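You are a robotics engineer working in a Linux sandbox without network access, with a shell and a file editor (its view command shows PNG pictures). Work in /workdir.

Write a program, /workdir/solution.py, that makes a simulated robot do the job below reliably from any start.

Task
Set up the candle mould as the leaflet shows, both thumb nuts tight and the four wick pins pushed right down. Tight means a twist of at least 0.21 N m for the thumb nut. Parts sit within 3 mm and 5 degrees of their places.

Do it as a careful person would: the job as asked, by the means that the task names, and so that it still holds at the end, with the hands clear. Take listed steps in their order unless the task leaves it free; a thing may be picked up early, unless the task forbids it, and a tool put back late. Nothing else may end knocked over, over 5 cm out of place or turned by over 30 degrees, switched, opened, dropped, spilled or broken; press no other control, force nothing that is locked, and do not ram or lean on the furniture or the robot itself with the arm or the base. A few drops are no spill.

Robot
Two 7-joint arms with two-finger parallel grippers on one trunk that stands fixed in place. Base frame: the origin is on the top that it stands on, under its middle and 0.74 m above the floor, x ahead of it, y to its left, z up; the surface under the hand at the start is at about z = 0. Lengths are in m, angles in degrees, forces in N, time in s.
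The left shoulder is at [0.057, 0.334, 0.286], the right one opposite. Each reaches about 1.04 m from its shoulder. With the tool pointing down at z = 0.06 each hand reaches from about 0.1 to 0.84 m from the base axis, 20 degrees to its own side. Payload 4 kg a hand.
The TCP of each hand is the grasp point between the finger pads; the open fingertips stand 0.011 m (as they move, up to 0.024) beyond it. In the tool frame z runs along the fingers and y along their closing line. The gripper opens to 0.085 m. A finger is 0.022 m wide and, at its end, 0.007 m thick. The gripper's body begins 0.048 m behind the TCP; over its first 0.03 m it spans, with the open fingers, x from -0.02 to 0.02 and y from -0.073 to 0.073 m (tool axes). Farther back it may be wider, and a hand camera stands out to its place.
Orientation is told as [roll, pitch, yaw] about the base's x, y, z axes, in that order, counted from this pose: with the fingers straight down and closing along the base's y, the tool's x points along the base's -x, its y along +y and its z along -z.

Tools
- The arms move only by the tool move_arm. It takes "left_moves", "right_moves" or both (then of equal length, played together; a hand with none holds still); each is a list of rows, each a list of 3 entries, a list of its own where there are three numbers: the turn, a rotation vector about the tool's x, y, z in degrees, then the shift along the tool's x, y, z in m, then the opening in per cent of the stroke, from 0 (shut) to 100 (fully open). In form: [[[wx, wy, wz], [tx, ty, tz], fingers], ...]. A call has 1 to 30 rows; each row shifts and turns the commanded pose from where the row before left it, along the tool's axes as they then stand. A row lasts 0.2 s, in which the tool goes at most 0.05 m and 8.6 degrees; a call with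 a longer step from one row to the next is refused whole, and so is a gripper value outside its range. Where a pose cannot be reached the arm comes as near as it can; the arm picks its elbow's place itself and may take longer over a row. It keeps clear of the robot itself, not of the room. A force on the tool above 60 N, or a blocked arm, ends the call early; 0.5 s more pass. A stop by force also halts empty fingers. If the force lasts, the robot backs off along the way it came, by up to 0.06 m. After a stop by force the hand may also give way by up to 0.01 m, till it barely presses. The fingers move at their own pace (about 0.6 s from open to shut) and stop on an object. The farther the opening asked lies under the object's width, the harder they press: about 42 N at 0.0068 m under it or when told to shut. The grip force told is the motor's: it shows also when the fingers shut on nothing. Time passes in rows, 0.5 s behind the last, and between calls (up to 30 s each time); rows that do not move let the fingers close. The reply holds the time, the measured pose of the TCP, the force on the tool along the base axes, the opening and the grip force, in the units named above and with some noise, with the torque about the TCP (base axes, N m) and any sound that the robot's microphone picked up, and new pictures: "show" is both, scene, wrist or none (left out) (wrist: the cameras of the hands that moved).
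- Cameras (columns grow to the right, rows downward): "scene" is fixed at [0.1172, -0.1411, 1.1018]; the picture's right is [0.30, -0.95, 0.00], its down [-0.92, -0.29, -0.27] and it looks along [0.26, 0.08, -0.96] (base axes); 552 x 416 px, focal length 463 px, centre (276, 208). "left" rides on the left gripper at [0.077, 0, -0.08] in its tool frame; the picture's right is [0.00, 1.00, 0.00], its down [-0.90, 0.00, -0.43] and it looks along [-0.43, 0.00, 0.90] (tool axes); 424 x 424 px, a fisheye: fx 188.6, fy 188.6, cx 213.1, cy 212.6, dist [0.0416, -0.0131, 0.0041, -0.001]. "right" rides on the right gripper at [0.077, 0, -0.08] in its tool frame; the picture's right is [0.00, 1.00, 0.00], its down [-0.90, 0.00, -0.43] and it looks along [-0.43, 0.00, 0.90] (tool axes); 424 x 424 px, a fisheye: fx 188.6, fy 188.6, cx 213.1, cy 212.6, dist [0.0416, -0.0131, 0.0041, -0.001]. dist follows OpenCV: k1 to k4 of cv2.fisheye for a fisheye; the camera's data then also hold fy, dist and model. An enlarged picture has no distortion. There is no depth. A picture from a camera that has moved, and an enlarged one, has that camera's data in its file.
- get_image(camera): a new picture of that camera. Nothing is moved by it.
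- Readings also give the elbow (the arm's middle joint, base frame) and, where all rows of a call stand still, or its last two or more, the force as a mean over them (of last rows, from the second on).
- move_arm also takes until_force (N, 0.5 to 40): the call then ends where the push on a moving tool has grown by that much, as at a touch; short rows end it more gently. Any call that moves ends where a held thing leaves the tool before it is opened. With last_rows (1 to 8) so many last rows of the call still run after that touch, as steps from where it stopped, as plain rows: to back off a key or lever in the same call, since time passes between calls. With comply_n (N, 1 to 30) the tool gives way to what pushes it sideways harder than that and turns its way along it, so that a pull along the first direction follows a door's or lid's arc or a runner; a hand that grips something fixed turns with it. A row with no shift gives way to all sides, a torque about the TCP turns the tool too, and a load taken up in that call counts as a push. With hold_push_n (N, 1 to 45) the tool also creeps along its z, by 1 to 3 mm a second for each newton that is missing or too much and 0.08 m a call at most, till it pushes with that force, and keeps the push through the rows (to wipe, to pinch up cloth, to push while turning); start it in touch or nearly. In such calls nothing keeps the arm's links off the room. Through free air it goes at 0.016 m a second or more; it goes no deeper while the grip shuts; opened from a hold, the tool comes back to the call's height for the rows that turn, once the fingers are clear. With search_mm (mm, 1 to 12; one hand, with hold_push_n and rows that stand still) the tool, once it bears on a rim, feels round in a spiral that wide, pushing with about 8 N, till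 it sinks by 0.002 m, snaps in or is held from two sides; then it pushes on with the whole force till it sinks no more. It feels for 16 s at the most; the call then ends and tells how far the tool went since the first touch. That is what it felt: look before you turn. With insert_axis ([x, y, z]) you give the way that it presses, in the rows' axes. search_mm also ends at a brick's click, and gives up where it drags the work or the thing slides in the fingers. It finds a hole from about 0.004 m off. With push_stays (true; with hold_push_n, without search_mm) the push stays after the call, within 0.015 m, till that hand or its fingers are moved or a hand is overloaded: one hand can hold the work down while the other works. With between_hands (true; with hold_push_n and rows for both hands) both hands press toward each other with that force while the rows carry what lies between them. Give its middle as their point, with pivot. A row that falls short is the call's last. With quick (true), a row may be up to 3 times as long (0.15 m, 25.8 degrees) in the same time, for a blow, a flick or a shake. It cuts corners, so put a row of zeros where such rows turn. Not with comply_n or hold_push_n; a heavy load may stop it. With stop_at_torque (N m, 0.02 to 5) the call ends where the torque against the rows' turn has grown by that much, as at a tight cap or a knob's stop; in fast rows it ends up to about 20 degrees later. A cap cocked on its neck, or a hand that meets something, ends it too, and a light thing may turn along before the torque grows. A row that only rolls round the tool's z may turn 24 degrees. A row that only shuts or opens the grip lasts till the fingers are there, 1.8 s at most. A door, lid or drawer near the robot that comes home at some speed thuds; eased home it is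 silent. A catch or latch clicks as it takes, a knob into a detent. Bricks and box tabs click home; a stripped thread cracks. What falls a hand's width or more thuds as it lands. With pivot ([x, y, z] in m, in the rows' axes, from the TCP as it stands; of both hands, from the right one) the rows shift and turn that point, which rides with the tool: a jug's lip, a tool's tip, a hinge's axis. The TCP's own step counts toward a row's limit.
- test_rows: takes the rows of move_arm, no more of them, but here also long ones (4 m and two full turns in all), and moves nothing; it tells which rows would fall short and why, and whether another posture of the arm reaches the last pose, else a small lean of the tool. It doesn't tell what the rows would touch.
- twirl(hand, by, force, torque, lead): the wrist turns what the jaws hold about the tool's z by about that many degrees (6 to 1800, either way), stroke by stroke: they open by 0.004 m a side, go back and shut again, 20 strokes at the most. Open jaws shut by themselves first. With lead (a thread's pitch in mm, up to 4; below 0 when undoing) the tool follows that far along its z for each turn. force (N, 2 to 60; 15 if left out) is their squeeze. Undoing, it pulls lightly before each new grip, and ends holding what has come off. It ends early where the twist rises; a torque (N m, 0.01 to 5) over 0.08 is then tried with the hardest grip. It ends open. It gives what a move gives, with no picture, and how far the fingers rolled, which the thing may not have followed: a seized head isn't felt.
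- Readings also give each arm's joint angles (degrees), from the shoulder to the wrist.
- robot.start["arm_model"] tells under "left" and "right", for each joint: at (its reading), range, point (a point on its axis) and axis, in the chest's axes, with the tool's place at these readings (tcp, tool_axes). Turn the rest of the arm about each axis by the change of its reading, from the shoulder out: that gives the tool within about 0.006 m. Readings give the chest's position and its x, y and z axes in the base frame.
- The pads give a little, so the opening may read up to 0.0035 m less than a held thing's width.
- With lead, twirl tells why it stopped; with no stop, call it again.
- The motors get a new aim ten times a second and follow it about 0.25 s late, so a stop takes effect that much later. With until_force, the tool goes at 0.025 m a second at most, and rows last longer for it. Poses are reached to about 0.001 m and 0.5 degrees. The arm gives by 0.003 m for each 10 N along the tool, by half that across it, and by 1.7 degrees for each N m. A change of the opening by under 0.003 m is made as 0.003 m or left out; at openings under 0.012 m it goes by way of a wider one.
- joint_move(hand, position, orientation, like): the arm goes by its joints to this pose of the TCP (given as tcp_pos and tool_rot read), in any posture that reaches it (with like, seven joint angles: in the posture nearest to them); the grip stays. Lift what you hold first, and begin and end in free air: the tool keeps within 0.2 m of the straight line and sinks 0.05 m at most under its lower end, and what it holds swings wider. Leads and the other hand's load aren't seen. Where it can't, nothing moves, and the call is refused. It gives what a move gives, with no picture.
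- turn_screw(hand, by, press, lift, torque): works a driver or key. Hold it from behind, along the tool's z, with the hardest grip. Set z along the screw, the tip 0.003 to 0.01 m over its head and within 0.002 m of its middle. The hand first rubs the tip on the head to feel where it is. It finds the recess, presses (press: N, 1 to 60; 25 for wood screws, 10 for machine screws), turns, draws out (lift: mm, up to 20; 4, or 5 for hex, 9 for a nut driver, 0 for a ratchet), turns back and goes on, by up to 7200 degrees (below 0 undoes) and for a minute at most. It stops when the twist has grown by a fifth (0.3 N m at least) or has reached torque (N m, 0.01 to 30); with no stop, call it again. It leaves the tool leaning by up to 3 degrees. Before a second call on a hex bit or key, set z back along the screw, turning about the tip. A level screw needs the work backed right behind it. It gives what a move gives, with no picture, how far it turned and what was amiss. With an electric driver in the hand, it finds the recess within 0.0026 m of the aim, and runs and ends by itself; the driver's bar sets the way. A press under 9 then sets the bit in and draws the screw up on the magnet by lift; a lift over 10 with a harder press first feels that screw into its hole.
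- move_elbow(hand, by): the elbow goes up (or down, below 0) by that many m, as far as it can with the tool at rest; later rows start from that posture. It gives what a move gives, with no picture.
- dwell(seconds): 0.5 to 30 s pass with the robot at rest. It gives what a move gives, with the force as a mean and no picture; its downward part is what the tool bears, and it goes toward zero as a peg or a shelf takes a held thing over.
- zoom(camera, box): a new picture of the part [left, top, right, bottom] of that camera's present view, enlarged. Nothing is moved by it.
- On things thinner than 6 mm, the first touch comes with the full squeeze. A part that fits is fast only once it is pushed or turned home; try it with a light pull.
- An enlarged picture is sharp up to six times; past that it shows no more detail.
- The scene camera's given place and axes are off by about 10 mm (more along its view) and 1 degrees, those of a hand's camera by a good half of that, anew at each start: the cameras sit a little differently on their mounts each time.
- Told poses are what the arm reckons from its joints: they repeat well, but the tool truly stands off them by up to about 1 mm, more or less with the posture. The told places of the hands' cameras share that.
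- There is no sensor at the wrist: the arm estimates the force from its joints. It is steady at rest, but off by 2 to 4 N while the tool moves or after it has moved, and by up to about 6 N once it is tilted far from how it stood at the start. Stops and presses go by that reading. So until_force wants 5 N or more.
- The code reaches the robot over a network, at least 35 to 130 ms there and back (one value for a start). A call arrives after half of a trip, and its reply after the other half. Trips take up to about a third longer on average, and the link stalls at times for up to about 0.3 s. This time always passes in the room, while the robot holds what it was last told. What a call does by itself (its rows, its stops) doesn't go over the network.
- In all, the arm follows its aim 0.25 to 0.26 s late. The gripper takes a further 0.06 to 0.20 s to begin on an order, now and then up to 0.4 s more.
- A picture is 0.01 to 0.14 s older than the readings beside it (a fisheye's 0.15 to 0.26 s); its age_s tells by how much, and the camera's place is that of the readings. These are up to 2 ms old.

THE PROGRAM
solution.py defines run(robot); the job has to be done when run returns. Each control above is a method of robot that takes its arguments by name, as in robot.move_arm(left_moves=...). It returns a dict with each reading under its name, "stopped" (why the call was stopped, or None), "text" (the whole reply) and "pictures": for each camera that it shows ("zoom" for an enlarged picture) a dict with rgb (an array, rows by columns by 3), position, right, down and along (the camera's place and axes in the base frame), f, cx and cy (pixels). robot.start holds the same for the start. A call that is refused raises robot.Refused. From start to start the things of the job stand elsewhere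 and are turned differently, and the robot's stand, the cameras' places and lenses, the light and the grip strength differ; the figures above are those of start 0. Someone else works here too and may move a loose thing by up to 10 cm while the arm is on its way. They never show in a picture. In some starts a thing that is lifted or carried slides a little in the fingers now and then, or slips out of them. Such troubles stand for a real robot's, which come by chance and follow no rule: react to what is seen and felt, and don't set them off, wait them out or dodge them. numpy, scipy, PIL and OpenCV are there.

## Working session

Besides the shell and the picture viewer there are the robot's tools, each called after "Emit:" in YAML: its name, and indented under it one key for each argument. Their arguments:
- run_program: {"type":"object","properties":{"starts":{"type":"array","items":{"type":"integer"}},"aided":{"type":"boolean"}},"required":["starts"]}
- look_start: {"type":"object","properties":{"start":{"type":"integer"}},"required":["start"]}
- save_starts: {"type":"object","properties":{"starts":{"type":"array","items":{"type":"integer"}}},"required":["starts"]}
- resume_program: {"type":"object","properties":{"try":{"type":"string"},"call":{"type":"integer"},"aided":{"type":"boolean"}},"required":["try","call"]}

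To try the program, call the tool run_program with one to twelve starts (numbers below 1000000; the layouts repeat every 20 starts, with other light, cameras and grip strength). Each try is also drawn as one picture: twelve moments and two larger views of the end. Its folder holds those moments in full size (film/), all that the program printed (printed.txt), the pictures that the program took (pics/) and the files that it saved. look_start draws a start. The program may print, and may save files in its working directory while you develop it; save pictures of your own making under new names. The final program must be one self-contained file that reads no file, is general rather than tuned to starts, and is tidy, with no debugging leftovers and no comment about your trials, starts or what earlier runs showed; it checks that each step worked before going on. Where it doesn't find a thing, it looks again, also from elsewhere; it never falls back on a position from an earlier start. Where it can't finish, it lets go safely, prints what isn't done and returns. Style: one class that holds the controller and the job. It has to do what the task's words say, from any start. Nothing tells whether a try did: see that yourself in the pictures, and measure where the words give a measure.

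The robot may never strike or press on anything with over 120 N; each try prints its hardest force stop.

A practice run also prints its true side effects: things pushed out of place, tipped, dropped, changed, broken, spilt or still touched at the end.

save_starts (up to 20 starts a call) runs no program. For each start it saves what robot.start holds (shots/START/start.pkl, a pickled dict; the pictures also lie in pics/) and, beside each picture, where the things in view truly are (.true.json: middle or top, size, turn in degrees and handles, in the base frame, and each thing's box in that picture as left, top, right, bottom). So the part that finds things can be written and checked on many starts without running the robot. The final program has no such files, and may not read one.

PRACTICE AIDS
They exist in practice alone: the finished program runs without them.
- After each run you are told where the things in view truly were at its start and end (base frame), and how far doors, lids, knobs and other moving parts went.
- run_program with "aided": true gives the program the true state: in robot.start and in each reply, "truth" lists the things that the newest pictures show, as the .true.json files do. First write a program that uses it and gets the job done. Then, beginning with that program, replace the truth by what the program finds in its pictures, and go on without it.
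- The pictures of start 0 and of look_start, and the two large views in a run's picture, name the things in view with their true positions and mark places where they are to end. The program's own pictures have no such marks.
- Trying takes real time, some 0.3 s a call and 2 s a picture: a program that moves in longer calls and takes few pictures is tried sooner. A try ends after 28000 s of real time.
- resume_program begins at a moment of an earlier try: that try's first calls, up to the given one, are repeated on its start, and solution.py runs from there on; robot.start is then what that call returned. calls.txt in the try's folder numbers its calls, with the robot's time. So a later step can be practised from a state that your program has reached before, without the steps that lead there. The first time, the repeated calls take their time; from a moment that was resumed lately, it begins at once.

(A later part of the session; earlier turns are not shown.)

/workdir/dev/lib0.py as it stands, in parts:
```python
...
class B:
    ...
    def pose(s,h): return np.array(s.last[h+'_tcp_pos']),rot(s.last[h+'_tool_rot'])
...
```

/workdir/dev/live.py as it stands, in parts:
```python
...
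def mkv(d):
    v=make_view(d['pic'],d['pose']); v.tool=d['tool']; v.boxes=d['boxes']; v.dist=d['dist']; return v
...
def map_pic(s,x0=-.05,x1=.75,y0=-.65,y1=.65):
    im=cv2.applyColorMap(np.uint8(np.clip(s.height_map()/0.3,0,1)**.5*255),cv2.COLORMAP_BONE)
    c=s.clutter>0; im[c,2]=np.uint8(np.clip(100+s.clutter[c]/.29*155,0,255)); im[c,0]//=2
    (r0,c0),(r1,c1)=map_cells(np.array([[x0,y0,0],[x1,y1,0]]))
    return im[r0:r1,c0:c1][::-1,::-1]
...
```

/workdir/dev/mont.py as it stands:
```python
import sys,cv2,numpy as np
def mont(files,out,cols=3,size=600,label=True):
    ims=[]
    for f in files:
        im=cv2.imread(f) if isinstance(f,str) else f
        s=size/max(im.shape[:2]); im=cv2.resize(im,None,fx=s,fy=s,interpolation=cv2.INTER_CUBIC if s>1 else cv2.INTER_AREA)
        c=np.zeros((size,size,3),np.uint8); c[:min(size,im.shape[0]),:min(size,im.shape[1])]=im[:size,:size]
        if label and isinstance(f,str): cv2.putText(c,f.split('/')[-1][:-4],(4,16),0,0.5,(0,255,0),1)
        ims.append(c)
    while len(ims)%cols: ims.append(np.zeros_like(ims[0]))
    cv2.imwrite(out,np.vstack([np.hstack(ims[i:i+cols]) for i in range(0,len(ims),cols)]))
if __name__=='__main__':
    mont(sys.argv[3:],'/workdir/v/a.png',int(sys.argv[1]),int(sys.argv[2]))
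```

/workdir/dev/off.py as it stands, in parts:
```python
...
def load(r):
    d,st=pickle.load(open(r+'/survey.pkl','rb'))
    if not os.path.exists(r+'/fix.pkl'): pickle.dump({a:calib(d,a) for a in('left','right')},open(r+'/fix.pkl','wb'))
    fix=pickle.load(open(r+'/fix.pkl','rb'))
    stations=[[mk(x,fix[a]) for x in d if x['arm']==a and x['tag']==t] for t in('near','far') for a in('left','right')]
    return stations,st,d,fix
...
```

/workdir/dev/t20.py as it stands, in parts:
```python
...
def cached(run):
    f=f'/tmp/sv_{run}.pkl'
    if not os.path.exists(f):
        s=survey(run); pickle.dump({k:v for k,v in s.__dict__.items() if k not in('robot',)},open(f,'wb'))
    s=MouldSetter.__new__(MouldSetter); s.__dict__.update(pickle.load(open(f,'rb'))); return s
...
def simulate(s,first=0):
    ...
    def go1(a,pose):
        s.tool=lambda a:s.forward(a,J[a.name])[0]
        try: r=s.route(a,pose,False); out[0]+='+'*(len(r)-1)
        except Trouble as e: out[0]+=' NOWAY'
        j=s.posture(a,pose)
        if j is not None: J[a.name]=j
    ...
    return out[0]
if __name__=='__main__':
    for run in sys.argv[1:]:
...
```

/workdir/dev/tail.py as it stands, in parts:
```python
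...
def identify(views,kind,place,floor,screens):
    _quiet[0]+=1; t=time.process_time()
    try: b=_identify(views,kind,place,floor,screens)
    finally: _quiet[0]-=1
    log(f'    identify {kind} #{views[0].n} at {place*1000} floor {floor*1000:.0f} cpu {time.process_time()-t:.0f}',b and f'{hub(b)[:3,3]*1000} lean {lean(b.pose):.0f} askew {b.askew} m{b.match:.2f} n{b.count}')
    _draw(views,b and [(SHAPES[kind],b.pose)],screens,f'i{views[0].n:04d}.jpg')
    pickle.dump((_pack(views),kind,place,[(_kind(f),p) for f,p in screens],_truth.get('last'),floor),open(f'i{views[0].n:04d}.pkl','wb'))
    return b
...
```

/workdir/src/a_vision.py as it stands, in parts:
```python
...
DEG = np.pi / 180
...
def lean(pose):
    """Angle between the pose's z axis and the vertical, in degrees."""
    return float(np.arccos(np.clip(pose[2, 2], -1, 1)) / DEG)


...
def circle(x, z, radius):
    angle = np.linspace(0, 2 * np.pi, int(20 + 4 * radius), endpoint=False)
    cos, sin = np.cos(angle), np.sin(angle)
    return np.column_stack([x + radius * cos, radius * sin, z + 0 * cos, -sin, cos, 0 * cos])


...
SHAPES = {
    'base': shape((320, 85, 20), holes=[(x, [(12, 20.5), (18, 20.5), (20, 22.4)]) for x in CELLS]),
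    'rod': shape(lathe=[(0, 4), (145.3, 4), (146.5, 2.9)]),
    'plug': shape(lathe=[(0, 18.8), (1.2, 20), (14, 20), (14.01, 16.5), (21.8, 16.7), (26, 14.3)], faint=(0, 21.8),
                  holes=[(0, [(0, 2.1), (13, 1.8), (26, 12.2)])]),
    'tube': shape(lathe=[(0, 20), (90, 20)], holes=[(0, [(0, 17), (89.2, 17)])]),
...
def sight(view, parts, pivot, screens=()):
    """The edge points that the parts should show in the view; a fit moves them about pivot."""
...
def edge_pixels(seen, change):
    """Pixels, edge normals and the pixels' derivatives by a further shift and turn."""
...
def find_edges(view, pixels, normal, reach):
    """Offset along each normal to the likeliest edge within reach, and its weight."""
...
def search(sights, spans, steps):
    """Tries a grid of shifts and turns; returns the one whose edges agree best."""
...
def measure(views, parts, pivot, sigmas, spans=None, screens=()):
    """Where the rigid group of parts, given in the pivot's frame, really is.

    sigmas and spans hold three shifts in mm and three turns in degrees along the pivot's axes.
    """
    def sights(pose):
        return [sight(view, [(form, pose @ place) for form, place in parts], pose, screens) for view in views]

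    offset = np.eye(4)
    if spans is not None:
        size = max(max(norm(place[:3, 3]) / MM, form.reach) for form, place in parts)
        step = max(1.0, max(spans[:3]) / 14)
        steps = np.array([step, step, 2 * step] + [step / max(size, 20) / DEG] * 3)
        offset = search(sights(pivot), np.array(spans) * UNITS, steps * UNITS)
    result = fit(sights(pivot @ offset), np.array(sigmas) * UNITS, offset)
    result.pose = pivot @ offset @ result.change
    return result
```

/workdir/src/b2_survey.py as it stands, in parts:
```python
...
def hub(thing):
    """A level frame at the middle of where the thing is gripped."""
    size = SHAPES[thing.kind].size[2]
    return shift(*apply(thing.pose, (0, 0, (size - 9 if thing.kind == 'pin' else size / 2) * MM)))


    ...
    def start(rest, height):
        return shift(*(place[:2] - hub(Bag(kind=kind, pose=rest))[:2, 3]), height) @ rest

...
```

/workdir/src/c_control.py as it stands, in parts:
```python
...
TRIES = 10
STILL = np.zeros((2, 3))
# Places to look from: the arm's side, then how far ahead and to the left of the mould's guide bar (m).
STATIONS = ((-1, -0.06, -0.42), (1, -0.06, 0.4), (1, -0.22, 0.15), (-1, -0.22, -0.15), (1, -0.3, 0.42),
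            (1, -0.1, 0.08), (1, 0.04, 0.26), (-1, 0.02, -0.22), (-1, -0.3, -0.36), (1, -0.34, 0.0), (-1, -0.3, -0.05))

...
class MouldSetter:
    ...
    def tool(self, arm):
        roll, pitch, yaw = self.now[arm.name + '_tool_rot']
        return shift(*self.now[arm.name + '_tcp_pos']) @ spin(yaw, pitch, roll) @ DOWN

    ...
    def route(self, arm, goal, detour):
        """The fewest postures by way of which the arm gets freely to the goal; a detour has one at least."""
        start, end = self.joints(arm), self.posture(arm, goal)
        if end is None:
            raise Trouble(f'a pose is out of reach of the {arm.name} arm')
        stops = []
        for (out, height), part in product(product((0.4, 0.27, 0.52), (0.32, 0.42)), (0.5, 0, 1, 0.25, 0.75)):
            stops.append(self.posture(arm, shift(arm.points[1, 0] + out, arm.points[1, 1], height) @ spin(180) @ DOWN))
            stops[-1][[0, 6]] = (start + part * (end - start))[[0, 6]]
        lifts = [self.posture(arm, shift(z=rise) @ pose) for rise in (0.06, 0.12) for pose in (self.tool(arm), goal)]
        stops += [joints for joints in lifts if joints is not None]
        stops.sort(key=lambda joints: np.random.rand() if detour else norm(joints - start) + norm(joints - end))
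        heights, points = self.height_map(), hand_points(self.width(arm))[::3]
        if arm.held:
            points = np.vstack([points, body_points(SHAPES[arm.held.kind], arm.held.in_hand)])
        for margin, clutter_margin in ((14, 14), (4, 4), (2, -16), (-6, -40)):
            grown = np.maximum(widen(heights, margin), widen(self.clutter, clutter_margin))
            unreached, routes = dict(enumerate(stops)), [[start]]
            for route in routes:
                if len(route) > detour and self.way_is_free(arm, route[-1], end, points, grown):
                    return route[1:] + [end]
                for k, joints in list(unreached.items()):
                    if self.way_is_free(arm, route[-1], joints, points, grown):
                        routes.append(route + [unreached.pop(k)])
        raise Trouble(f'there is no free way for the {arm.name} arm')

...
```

```bash
cd /workdir && cat > /tmp/a.py <<'EOF'
exec(open('/workdir/dev/t20.py').read().split("if __name__")[0])
s=cached('018_start139')
im=map_pic(s,-.1,.8,-.7,.7); cv2.imwrite('/tmp/m.png',cv2.resize(im,None,fx=1.5,fy=1.5))
st=pickle.load(open('/workdir/runs/018_start139/start.pkl','rb'))
for t in st['truth']: print(t['name'],np.array(t['centre'])*1000)
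for t in s.loose: print(t.kind,t.pose[:3,3]*1000)
cv2.imwrite('/tmp/s.png',st['pictures']['scene']['rgb'][:,:,::-1])
EOF
python /tmp/a.py; python dev/mont.py 2 800 /tmp/m.png /tmp/s.png
```

```text
mould base [346. -78.  83.]
silicone plug [ 197. -237.   13.]
mould tube [106. -10.  45.]
wick pin [ 589. -248.   84.]
silicone plug [342. 249.  13.]
mould tube [179.  80.  45.]
wick pin [ 617. -276.   84.]
silicone plug [161. -69.  13.]
mould tube [210. 145.  45.]
wick pin [ 644. -303.   84.]
silicone plug [ 126. -139.   13.]
mould tube [ 10. 101.  45.]
wick pin [ 672. -331.   84.]
pouring plate [ 300. -427.    7.]
pin guide bar [442. -53.  17.]
spacer [ 497. -261.   10.]
plate [ 300.5 -425.1    1.4]
bar [442.3 -53.1  11.9]
pin [ 616.  -275.7    6. ]
pin [ 587.7 -248.     6. ]
tube [11.  99.8  0. ]
tube [105.9 -10.9   0. ]
tube [178.9  79.2   0. ]
tube [210.2 144.6   0. ]
plug [161.3 -69.4   0. ]
plug [ 198.1 -237.1    0. ]
plug [ 126.9 -139.2    0. ]
plug [342.7 247.6   0. ]
nut [ 543.2 -361.     0. ]
nut [ 411.8 -321.9    0. ]
spacer [ 263.  -120.2    0. ]
spacer [ 496.8 -260.4    0. ]
pin [ 642.8 -304.1    6. ]
```

View /workdir/v/a.png

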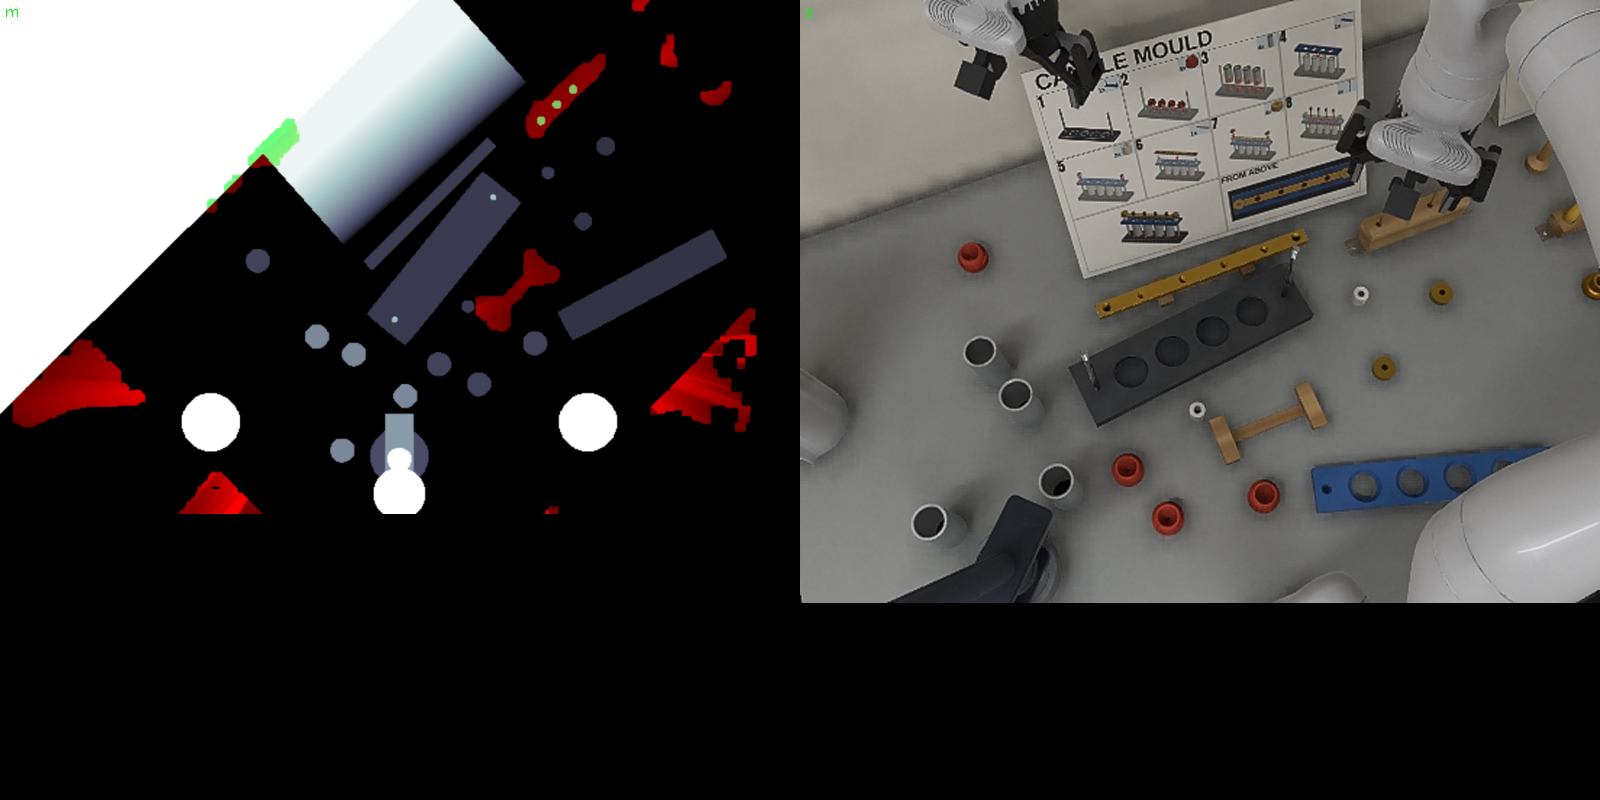

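```bash
cd /workdir && python - <<'EOF'
t=open('src/c_control.py').read()
t=t.replace("product(product((0.4, 0.27, 0.52), (0.32, 0.42)), (0.5, 0, 1, 0.25, 0.75)):","product(STOPS, (0.5, 0, 1, 0.25, 0.75)):")
t=t.replace("STILL = np.zeros((2, 3))\n","STILL = np.zeros((2, 3))\n# Places that a hand may pass through on its way: how far out from its shoulder, and how high (m).\nSTOPS = (*product((0.4, 0.27, 0.52), (0.32, 0.42)), (0.15, 0.43))\n")
open('src/c_control.py','w').write(t)
t=open('dev/t20.py').read()
t=t.replace("except Trouble as e: out[0]+=' NOWAY'","except Trouble as e: out[0]+=f' NOWAY({a.name} {s.tool(a)[:3,3]*1000}->{pose[:3,3]*1000})'")
open('dev/t20.py','w').write(t)
EOF
export OMP_NUM_THREADS=1 OPENBLAS_NUM_THREADS=1; python dev/t20.py 018_start139; grep -n "joint l" runs/018_start139/log.txt | head -30
```

```text
139  | plu l5 l0 l0 l5 | tub( Tl10bar[442.3 -53.1]+ Tl12/15spacer[ 263.  -120.2]) l0 l1 l1+++ l2 | pla r3++ | spa r0 l2++ | bar l0+ | nut r1++ r1 | pin r0 r0 r1 NONE(no pin is to be seen) 51s
3:      #3 t9 joint l  [249.8 190.5 420.4] [ -0.3 -10.2  -0.1] F[-0.2  0.7 -1.1] T[ -2 -16   0] w85.1 g0 
17:      #43 t47 joint l  [114.1 187.6 420. ] [ 0.  -0.1 90.3] F[ 0.6  0.8 -1.7] T[-2 13 -6] w85.1 g0 
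20:      #54 t54 joint l  [314.1 -66.3 419.9] [ 0.  -0.1 90.3] F[-0.6  1.4 -1.7] T[-13 -12  -9] w85.1 g0 
24:      #64 t83 joint l  [284.  159.9 420.3] [-0.1  0.  90.2] F[-0.1 -1.2 -2. ] T[ 29 -12  -5] w85.1 g0 
28:      #74 t118 joint l  [ 210.9 -196.3  419.6] [-0.1 -0.1 90.2] F[0.7 1.2 0.2] T[ 3 15 -5] w85.1 g0 
36:      #87 t158 joint l  [ 198.  -235.4  224.3] [ 0.   0.1 59.9] F[-0.4  2.1 -1. ] T[-10 -17  -6] w45.2 g0 
45:      #97 t177 joint l  [ 416.7 -133.9  238.3] [-0.1 -0.1 90.4] F[-1.1 -0.9 -0.8] T[18 -8 -1] w32.0 g28 
74:      #119 t204 joint l  [ 126.4 -138.6  225.4] [-0.2  0.  69.9] F[ 1.7  0.4 -0.1] T[  7  13 -11] w45.2 g0 
83:      #129 t223 joint l  [369.4 -97.8 237.8] [  0.2  -0.1 111. ] F[-1.3 -0.3 -0.6] T[ 23 -21   7] w32.8 g29 
110:      #149 t249 joint l  [161.7 -70.4 225.4] [-0.1  0.  90.2] F[ 1.6  0.  -1.2] T[17 21  0] w45.5 g0 
119:      #159 t267 joint l  [323.3 -58.9 238.2] [ -0.1   0.  110.6] F[-0.7  0.3 -1.4] T[  3 -17  -9] w32.4 g29 
144:      #179 t292 joint l  [342.9 249.6 225.4] [  0.1  -0.1 120. ] F[0.5 0.1 0. ] T[12 -3 -3] w45.5 g0 
153:      #189 t312 joint l  [275.3 -21.  238.4] [ -0.1  -0.1 100.4] F[-0.6  0.5 -1.7] T[  5 -12  -1] w32.8 g28 
177:      #211 t357 joint l  [ 264.  -114.3  224.6] [ 0.  15.1 79.9] F[ 0.1  2.2 -1. ] T[-23   2 -15] w32.0 g0 
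186:      #221 t375 joint l  [ 172.7 -115.   230.8] [ 0.1 15.1 84.6] F[ 0.5  0.1 -0.4] T[11 11 -9] w19.6 g29 
196:      #230 t398 joint l  [179.1  79.8 225.1] [ 0.   0.2 69.9] F[ 0.  -0.4 -1.7] T[ 4 -2  4] w51.7 g0 
205:      #240 t416 joint l  [ 415.4 -134.7  284.7] [ -0.1   0.4 140.7] F[-1.1  0.4 -1.5] T[ 16 -16   5] w39.6 g28 
230:      #262 t446 joint l  [210.1 145.6 225. ] [ 0.1  0.4 90. ] F[ 0.6 -1.1 -0.5] T[ 22  14 -12] w52.7 g0 
239:      #272 t463 joint l  [369.3 -97.3 284.5] [ -0.1   0.  110.4] F[-0.4  0.3 -2.7] T[  9 -19  -8] w39.2 g29 
265:      #295 t495 joint l  [108.  103.6 365.7] [-0.2 -0.2 20.5] F[ 1.2  0.2 -0.8] T[  6  11 -10] w52.4 g0 
266:      #296 t499 joint l  [  9.7 100.1 225.4] [  0.1   0.1 -69.9] F[ 0.9  0.5 -0.5] T[11  0 -3] w52.4 g0 
275:      #306 t516 joint l  [ 97.1 138.4 421.5] [ -0.5   0.3 -44.8] F[-0.6 -0.8 -2.7] T[22 -5 -2] w39.2 g29 
276:      #307 t518 joint l  [324.2 -59.9 284.4] [ -0.2   0.1 -19.3] F[-0.9  1.  -0.9] T[  3 -11  -2] w39.2 g29 
302:      #330 t556 joint l  [105.8 -10.9 225.3] [  0.    0.1 170.1] F[ 0.1  1.2 -0.6] T[-4 -9  0] w52.4 g0 
311:      #340 t573 joint l  [276.5 -21.  284.4] [  0.2   0.1 170.5] F[-1.3  1.3 -2.5] T[-11 -23   7] w39.6 g29 
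341:      #364 t604 joint l  [178.8 -99.9 420.6] [ 0.   0.1 89.6] F[-0.2  0.7 -1.3] T[  1  -5 -12] w85.1 g0 
345:      #376 t613 joint l  [116.1 191.1 419.5] [ 0.1  0.3 89.6] F[-0.1  0.  -1.3] T[17 -8  1] w85.1 g0 
348:      #387 t621 joint l  [313.8 -65.4 420. ] [-0.2 -0.1 89.6] F[-0.6  0.  -2.1] T[21 -5  5] w85.1 g0 
350:      #397 t627 joint l  [285.7 162.  420.3] [-0.3  0.  89.6] F[-0.5 -0.8 -0.8] T[ 21 -21  12] w85.1 g0 
357:      #406 t661 joint l  [  88.5 -100.3  408.8] [-0.7 -0.2 74.6] F[-0.2  0.4 -1.9] T[ 5 -1 -4] w85.1 g0 
```

```bash
cd /workdir && cat > dev/t21.py <<'EOF'
exec(open('/workdir/dev/live.py').read())
for f in sys.argv[1:]:
    vs,kind,place,screens,T,*fl=pickle.load(open(f,'rb')); views=[mkv(d) for d in vs]; screens=[(SHAPES[k],p) for k,p in screens if k!='base']
    near=[(np.array(t['centre'])*1000,round(t['foot_top_z'][0]*1000),round(t['foot_top_z'][1]*1000)) for t in (T or []) if kind in t['name'] and norm(np.array(t['centre'][:2])-place[:2])<.045]
    t=time.process_time(); b=identify(views,kind,place,fl[0] if fl else 0,screens)
    print(f[14:],kind,place[:2]*1000,'TRUE',near,'->',b and f'{hub(b)[:3,3]*1000} lean {lean(b.pose):.0f} askew {b.askew} m{b.match:.2f} n{b.count}',f'{time.process_time()-t:.0f}s',flush=True)
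EOF
ls runs/018*/i*.pkl | wc -l; export OMP_NUM_THREADS=1 OPENBLAS_NUM_THREADS=1; ls runs/018*/i*.pkl > /tmp/l; (timeout 550 python dev/t21.py $(sed -n '1~2p' /tmp/l) > /tmp/o1.txt 2>&1 & timeout 550 python dev/t21.py $(sed -n '2~2p' /tmp/l) > /tmp/o2.txt 2>&1; wait); cat /tmp/o1.txt /tmp/o2.txt | sort
```

```text
234


                             ~~~~~~~~^^^^^^^^^^^^^^^^^^^^^^^^^^^^^^^^^^^^^^^^^^^^^
                             ~~~~~~~~^^^^^^^^^^^^^^^^^^^^^^^^^^^^^^^^^^^^^^^^^^^^^
    t=time.process_time(); b=identify(views,kind,place,fl[0] if fl else 0,screens)
    t=time.process_time(); b=identify(views,kind,place,fl[0] if fl else 0,screens)
  File "/workdir/dev/t21.py", line 5, in <module>
  File "/workdir/dev/t21.py", line 5, in <module>
  File "<string>", line 267, in sample
  File "<string>", line 267, in sample
  File "<string>", line 357, in search
  File "<string>", line 357, in search
  File "<string>", line 402, in measure
  File "<string>", line 402, in measure
  File "<string>", line 660, in refine
  File "<string>", line 660, in refine
  File "<string>", line 673, in identify
  File "<string>", line 673, in identify
133/i0188.pkl plug [449.7 300.8] TRUE [] -> [445.1 299.1  12.8] lean 180 askew False m0.98 n118 4s
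Traceback (most recent call last):
Traceback (most recent call last):
cv2.error: OpenCV(4.12.0) /io/opencv/modules/imgproc/src/imgwarp.cpp:1713: error: (-215:Assertion failed) dst.cols < SHRT_MAX && dst.rows < SHRT_MAX && src.cols < SHRT_MAX && src.rows < SHRT_MAX in function 'remap'
cv2.error: OpenCV(4.12.0) /io/opencv/modules/imgproc/src/imgwarp.cpp:1713: error: (-215:Assertion failed) dst.cols < SHRT_MAX && dst.rows < SHRT_MAX && src.cols < SHRT_MAX && src.rows < SHRT_MAX in function 'remap'
```

```bash
cd /workdir && python - <<'EOF'
t=open('src/a_vision.py').read()
old=t[t.index("        step = max(1.0, max(spans[:3]) / 14)"):t.index("        offset = search(sights(pivot)")]
new='''        steps = max(1.0, max(spans[:3]) / 14) * np.array([1, 1, 2] + [1 / max(size, 20) / DEG] * 3)
        while (2 * np.rint(spans / steps) + 1).prod() > 30000:
            steps *= 1.1
'''
t=t.replace(old,new)
open('src/a_vision.py','w').write(t)
EOF
export OMP_NUM_THREADS=1 OPENBLAS_NUM_THREADS=1; (timeout 560 python dev/t21.py $(sed -n '1~2p' /tmp/l) > /tmp/o1.txt 2>&1 & timeout 560 python dev/t21.py $(sed -n '2~2p' /tmp/l) > /tmp/o2.txt 2>&1; wait); cat /tmp/o1.txt /tmp/o2.txt | sort | grep -v "> None"; cat /tmp/o1.txt /tmp/o2.txt | grep "> None" | awk '{print $2,$NF}' | sort | uniq -c | tr '\n' ';'
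```

```text
133/i0188.pkl plug [449.7 300.8] TRUE [] -> [445.1 299.1  12.8] lean 180 askew False m0.98 n118 4s
133/i0306.pkl pin [ 443.6 -309.6] TRUE [] -> [ 445.3 -336.9    7.2] lean 88 askew False m0.62 n90 5s
133/i0350.pkl pin [ 442.2 -192.6] TRUE [] -> [ 447.  -184.6    7.2] lean 88 askew False m0.76 n82 3s
133/i0354.pkl pin [ 443.2 -232. ] TRUE [] -> [ 441.6 -232.6  147.2] lean 3 askew True m0.73 n61 5s
133/i0358.pkl pin [ 442.6 -270. ] TRUE [] -> [ 441.5 -271.6  146.9] lean 3 askew True m0.65 n58 5s
133/i0461.pkl pin [488. -20.] TRUE [] -> [514.7 -20.2   7.2] lean 88 askew False m0.67 n105 9s
135/i0194.pkl spacer [-50. 278.] TRUE [] -> [-78.  295.2  10.1] lean 83 askew True m0.61 n46 2s
135/i0356.pkl spacer [ 380. -324.] TRUE [] -> [ 361.7 -325.9   10. ] lean 90 askew False m0.87 n48 1s
135/i0360.pkl pin [ 442.1 -208.7] TRUE [(array([ 441., -170.,   84.]), 6, 161), (array([ 441., -209.,   84.]), 6, 161)] -> [ 454.  -204.9    8.7] lean 89 askew True m0.63 n67 7s
136/i0146.pkl plug [ 42.4 132.2] TRUE [(array([ 46., 130.,  13.]), 0, 26)] -> [ 45.8 130.   12.8] lean 180 askew False m1.00 n117 4s
136/i0150.pkl tube [ 67.5 222. ] TRUE [(array([ 68., 222.,  45.]), 0, 90)] -> [ 68.3 221.8  44.6] lean 0 askew False m0.88 n177 1s
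136/i0271.pkl plug [520.  -6.] TRUE [(array([520.,  -6.,  13.]), 0, 26)] -> [519.3  -6.3  12.8] lean 180 askew False m0.95 n113 4s
136/i0400.pkl plug [143.1  18.5] TRUE [(array([140.,  25.,  20.]), -5, 45)] -> [140.1  24.3  19.1] lean 87 askew True m0.67 n84 9s
136/i0404.pkl plug [524. -30.] TRUE [(array([520.,  -6.,  13.]), 0, 26)] -> [520.1  -6.   12.9] lean 180 askew False m0.94 n94 4s
136/i0496.pkl pin [ 442.  -309.4] TRUE [(array([ 441., -270.,   84.]), 6, 161), (array([ 441., -309.,   84.]), 6, 161)] -> [ 442.8 -309.6  150.3] lean 1 askew True m0.64 n53 5s
136/i0612.pkl pin [ 441.4 -192.2] TRUE [(array([ 441., -192.,   84.]), 6, 161), (array([ 441., -231.,   84.]), 6, 161)] -> [ 453.8 -184.6    7.2] lean 88 askew False m0.62 n89 5s
136/i0616.pkl pin [ 441.6 -269.8] TRUE [(array([ 441., -231.,   84.]), 6, 161), (array([ 441., -270.,   84.]), 6, 161), (array([ 441., -309.,   84.]), 6, 161)] -> [ 452.  -269.7    7.2] lean 88 askew False m0.63 n50 5s
136/i0630.pkl plug [500.  -6.] TRUE [(array([520.,  -6.,  13.]), 0, 26)] -> [520.1  -5.4  12.9] lean 180 askew False m0.96 n89 4s
136/i0651.pkl pin [ 432.7 -225.1] TRUE [(array([ 441., -192.,   84.]), 6, 161), (array([ 441., -231.,   84.]), 6, 161)] -> [ 449.  -223.3    4.8] lean 89 askew True m0.61 n77 6s
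136/i0655.pkl pin [500. -14.] TRUE [] -> [477.4 -14.3   7.2] lean 88 askew False m0.63 n102 5s
136/i0803.pkl plug [140.  26.] TRUE [(array([140.,  25.,  20.]), -5, 45)] -> [140.   24.3  19.1] lean 87 askew True m0.60 n81 9s
136/i0807.pkl plug [519.2  -5.9] TRUE [(array([520.,  -6.,  13.]), 0, 26)] -> [520.3  -6.1  12.8] lean 180 askew False m0.96 n104 4s
136/i0823.pkl pin [ 442.4 -309.5] TRUE [(array([ 441., -270.,   84.]), 6, 161), (array([ 441., -309.,   84.]), 6, 161)] -> [ 442.9 -309.7  150.2] lean 1 askew True m0.61 n51 7s
136/i0827.pkl pin [502. -14.] TRUE [] -> [477.5 -14.4   7.2] lean 88 askew False m0.61 n100 6s
136/i0853.pkl plug [502. -14.] TRUE [(array([520.,  -6.,  13.]), 0, 26)] -> [520.2  -6.3  12.8] lean 180 askew False m0.98 n107 4s
136/i0857.pkl plug [524. -30.] TRUE [(array([520.,  -6.,  13.]), 0, 26)] -> [520.3  -6.5  12.9] lean 180 askew False m1.00 n122 6s
136/i0889.pkl pin [ 510. -540.] TRUE [] -> [ 539.4 -540.3    7.2] lean 88 askew False m0.67 n76 7s
      1 pin 10s;      5 pin 6s;      9 pin 7s;      2 pin 8s;      6 pin 9s;      4 plug 10s;      4 plug 11s;     14 plug 12s;      6 plug 13s;     27 plug 8s;     21 plug 9s;      7 spacer 2s;      7 spacer 3s;
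```

```bash
cd /workdir && cat > dev/t22.py <<'EOF'
exec(open('/workdir/dev/live.py').read())
sys.path.insert(0,'/workdir/dev'); from mont import mont
def draw(v,parts,screens):
    im=((v.rgb[:,:,::-1]/255.)**.7*255).astype(np.uint8).copy()
    s=parts and sight(v,parts,parts[0][1],screens)
    if s and len(s.points):
        uv,n,_=edge_pixels(s,np.eye(4)); off,w=find_edges(v,uv,n,2.)
        for u,o,ww in zip(uv,off,w): cv2.circle(im,tuple(int(a) for a in u*16),8,(0,255,0) if ww>0 and abs(o)<1.3 else (255,0,255),-1,cv2.LINE_AA,4)
    return im
if __name__=='__main__':
  ims=[]
  for f in sys.argv[1:]:
    vs,kind,place,screens,T,*fl=pickle.load(open('/workdir/runs/'+f,'rb')); views=[mkv(d) for d in vs]; screens=[(SHAPES[k],p) for k,p in screens if k!='base']
    b=identify(views,kind,place,fl[0] if fl else 0,screens); print(f,views[0].rgb.shape,views[0].f,views[0].noise,b and (b.match,b.count,lean(b.pose)))
    ims.append(draw(views[0],b and [(SHAPES[kind],b.pose)],screens))
  mont(ims,'/workdir/v/a.png',min(3,len(ims)),600)
EOF
python dev/t22.py 018_start136/i0400.pkl 018_start133/i0350.pkl 018_start135/i0356.pkl 018_start133/i0354.pkl 018_start133/i0461.pkl 018_start135/i0194.pkl
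```

```text
018_start136/i0400.pkl (424, 424, 3) 878.8 80.5772705078125 (np.float64(0.672), 84, 86.63928582059778)
018_start133/i0350.pkl (424, 424, 3) 545.6 154.07763671875 (np.float64(0.7592592592592593), 82, 87.7998134420044)
018_start135/i0356.pkl (424, 424, 3) 947.7 83.53577423095703 (np.float64(0.8727272727272727), 48, 90.00078056996695)
018_start133/i0354.pkl (424, 424, 3) 545.2 160.5250244140625 (np.float64(0.7349397590361446), 61, 2.969310562295912)
018_start133/i0461.pkl (424, 424, 3) 959.0 248.16371154785156 (np.float64(0.6687898089171974), 105, 87.79933419826395)
018_start135/i0194.pkl (424, 424, 3) 687.4 82.08325958251953 (np.float64(0.6052631578947368), 46, 83.13623159372486)
```

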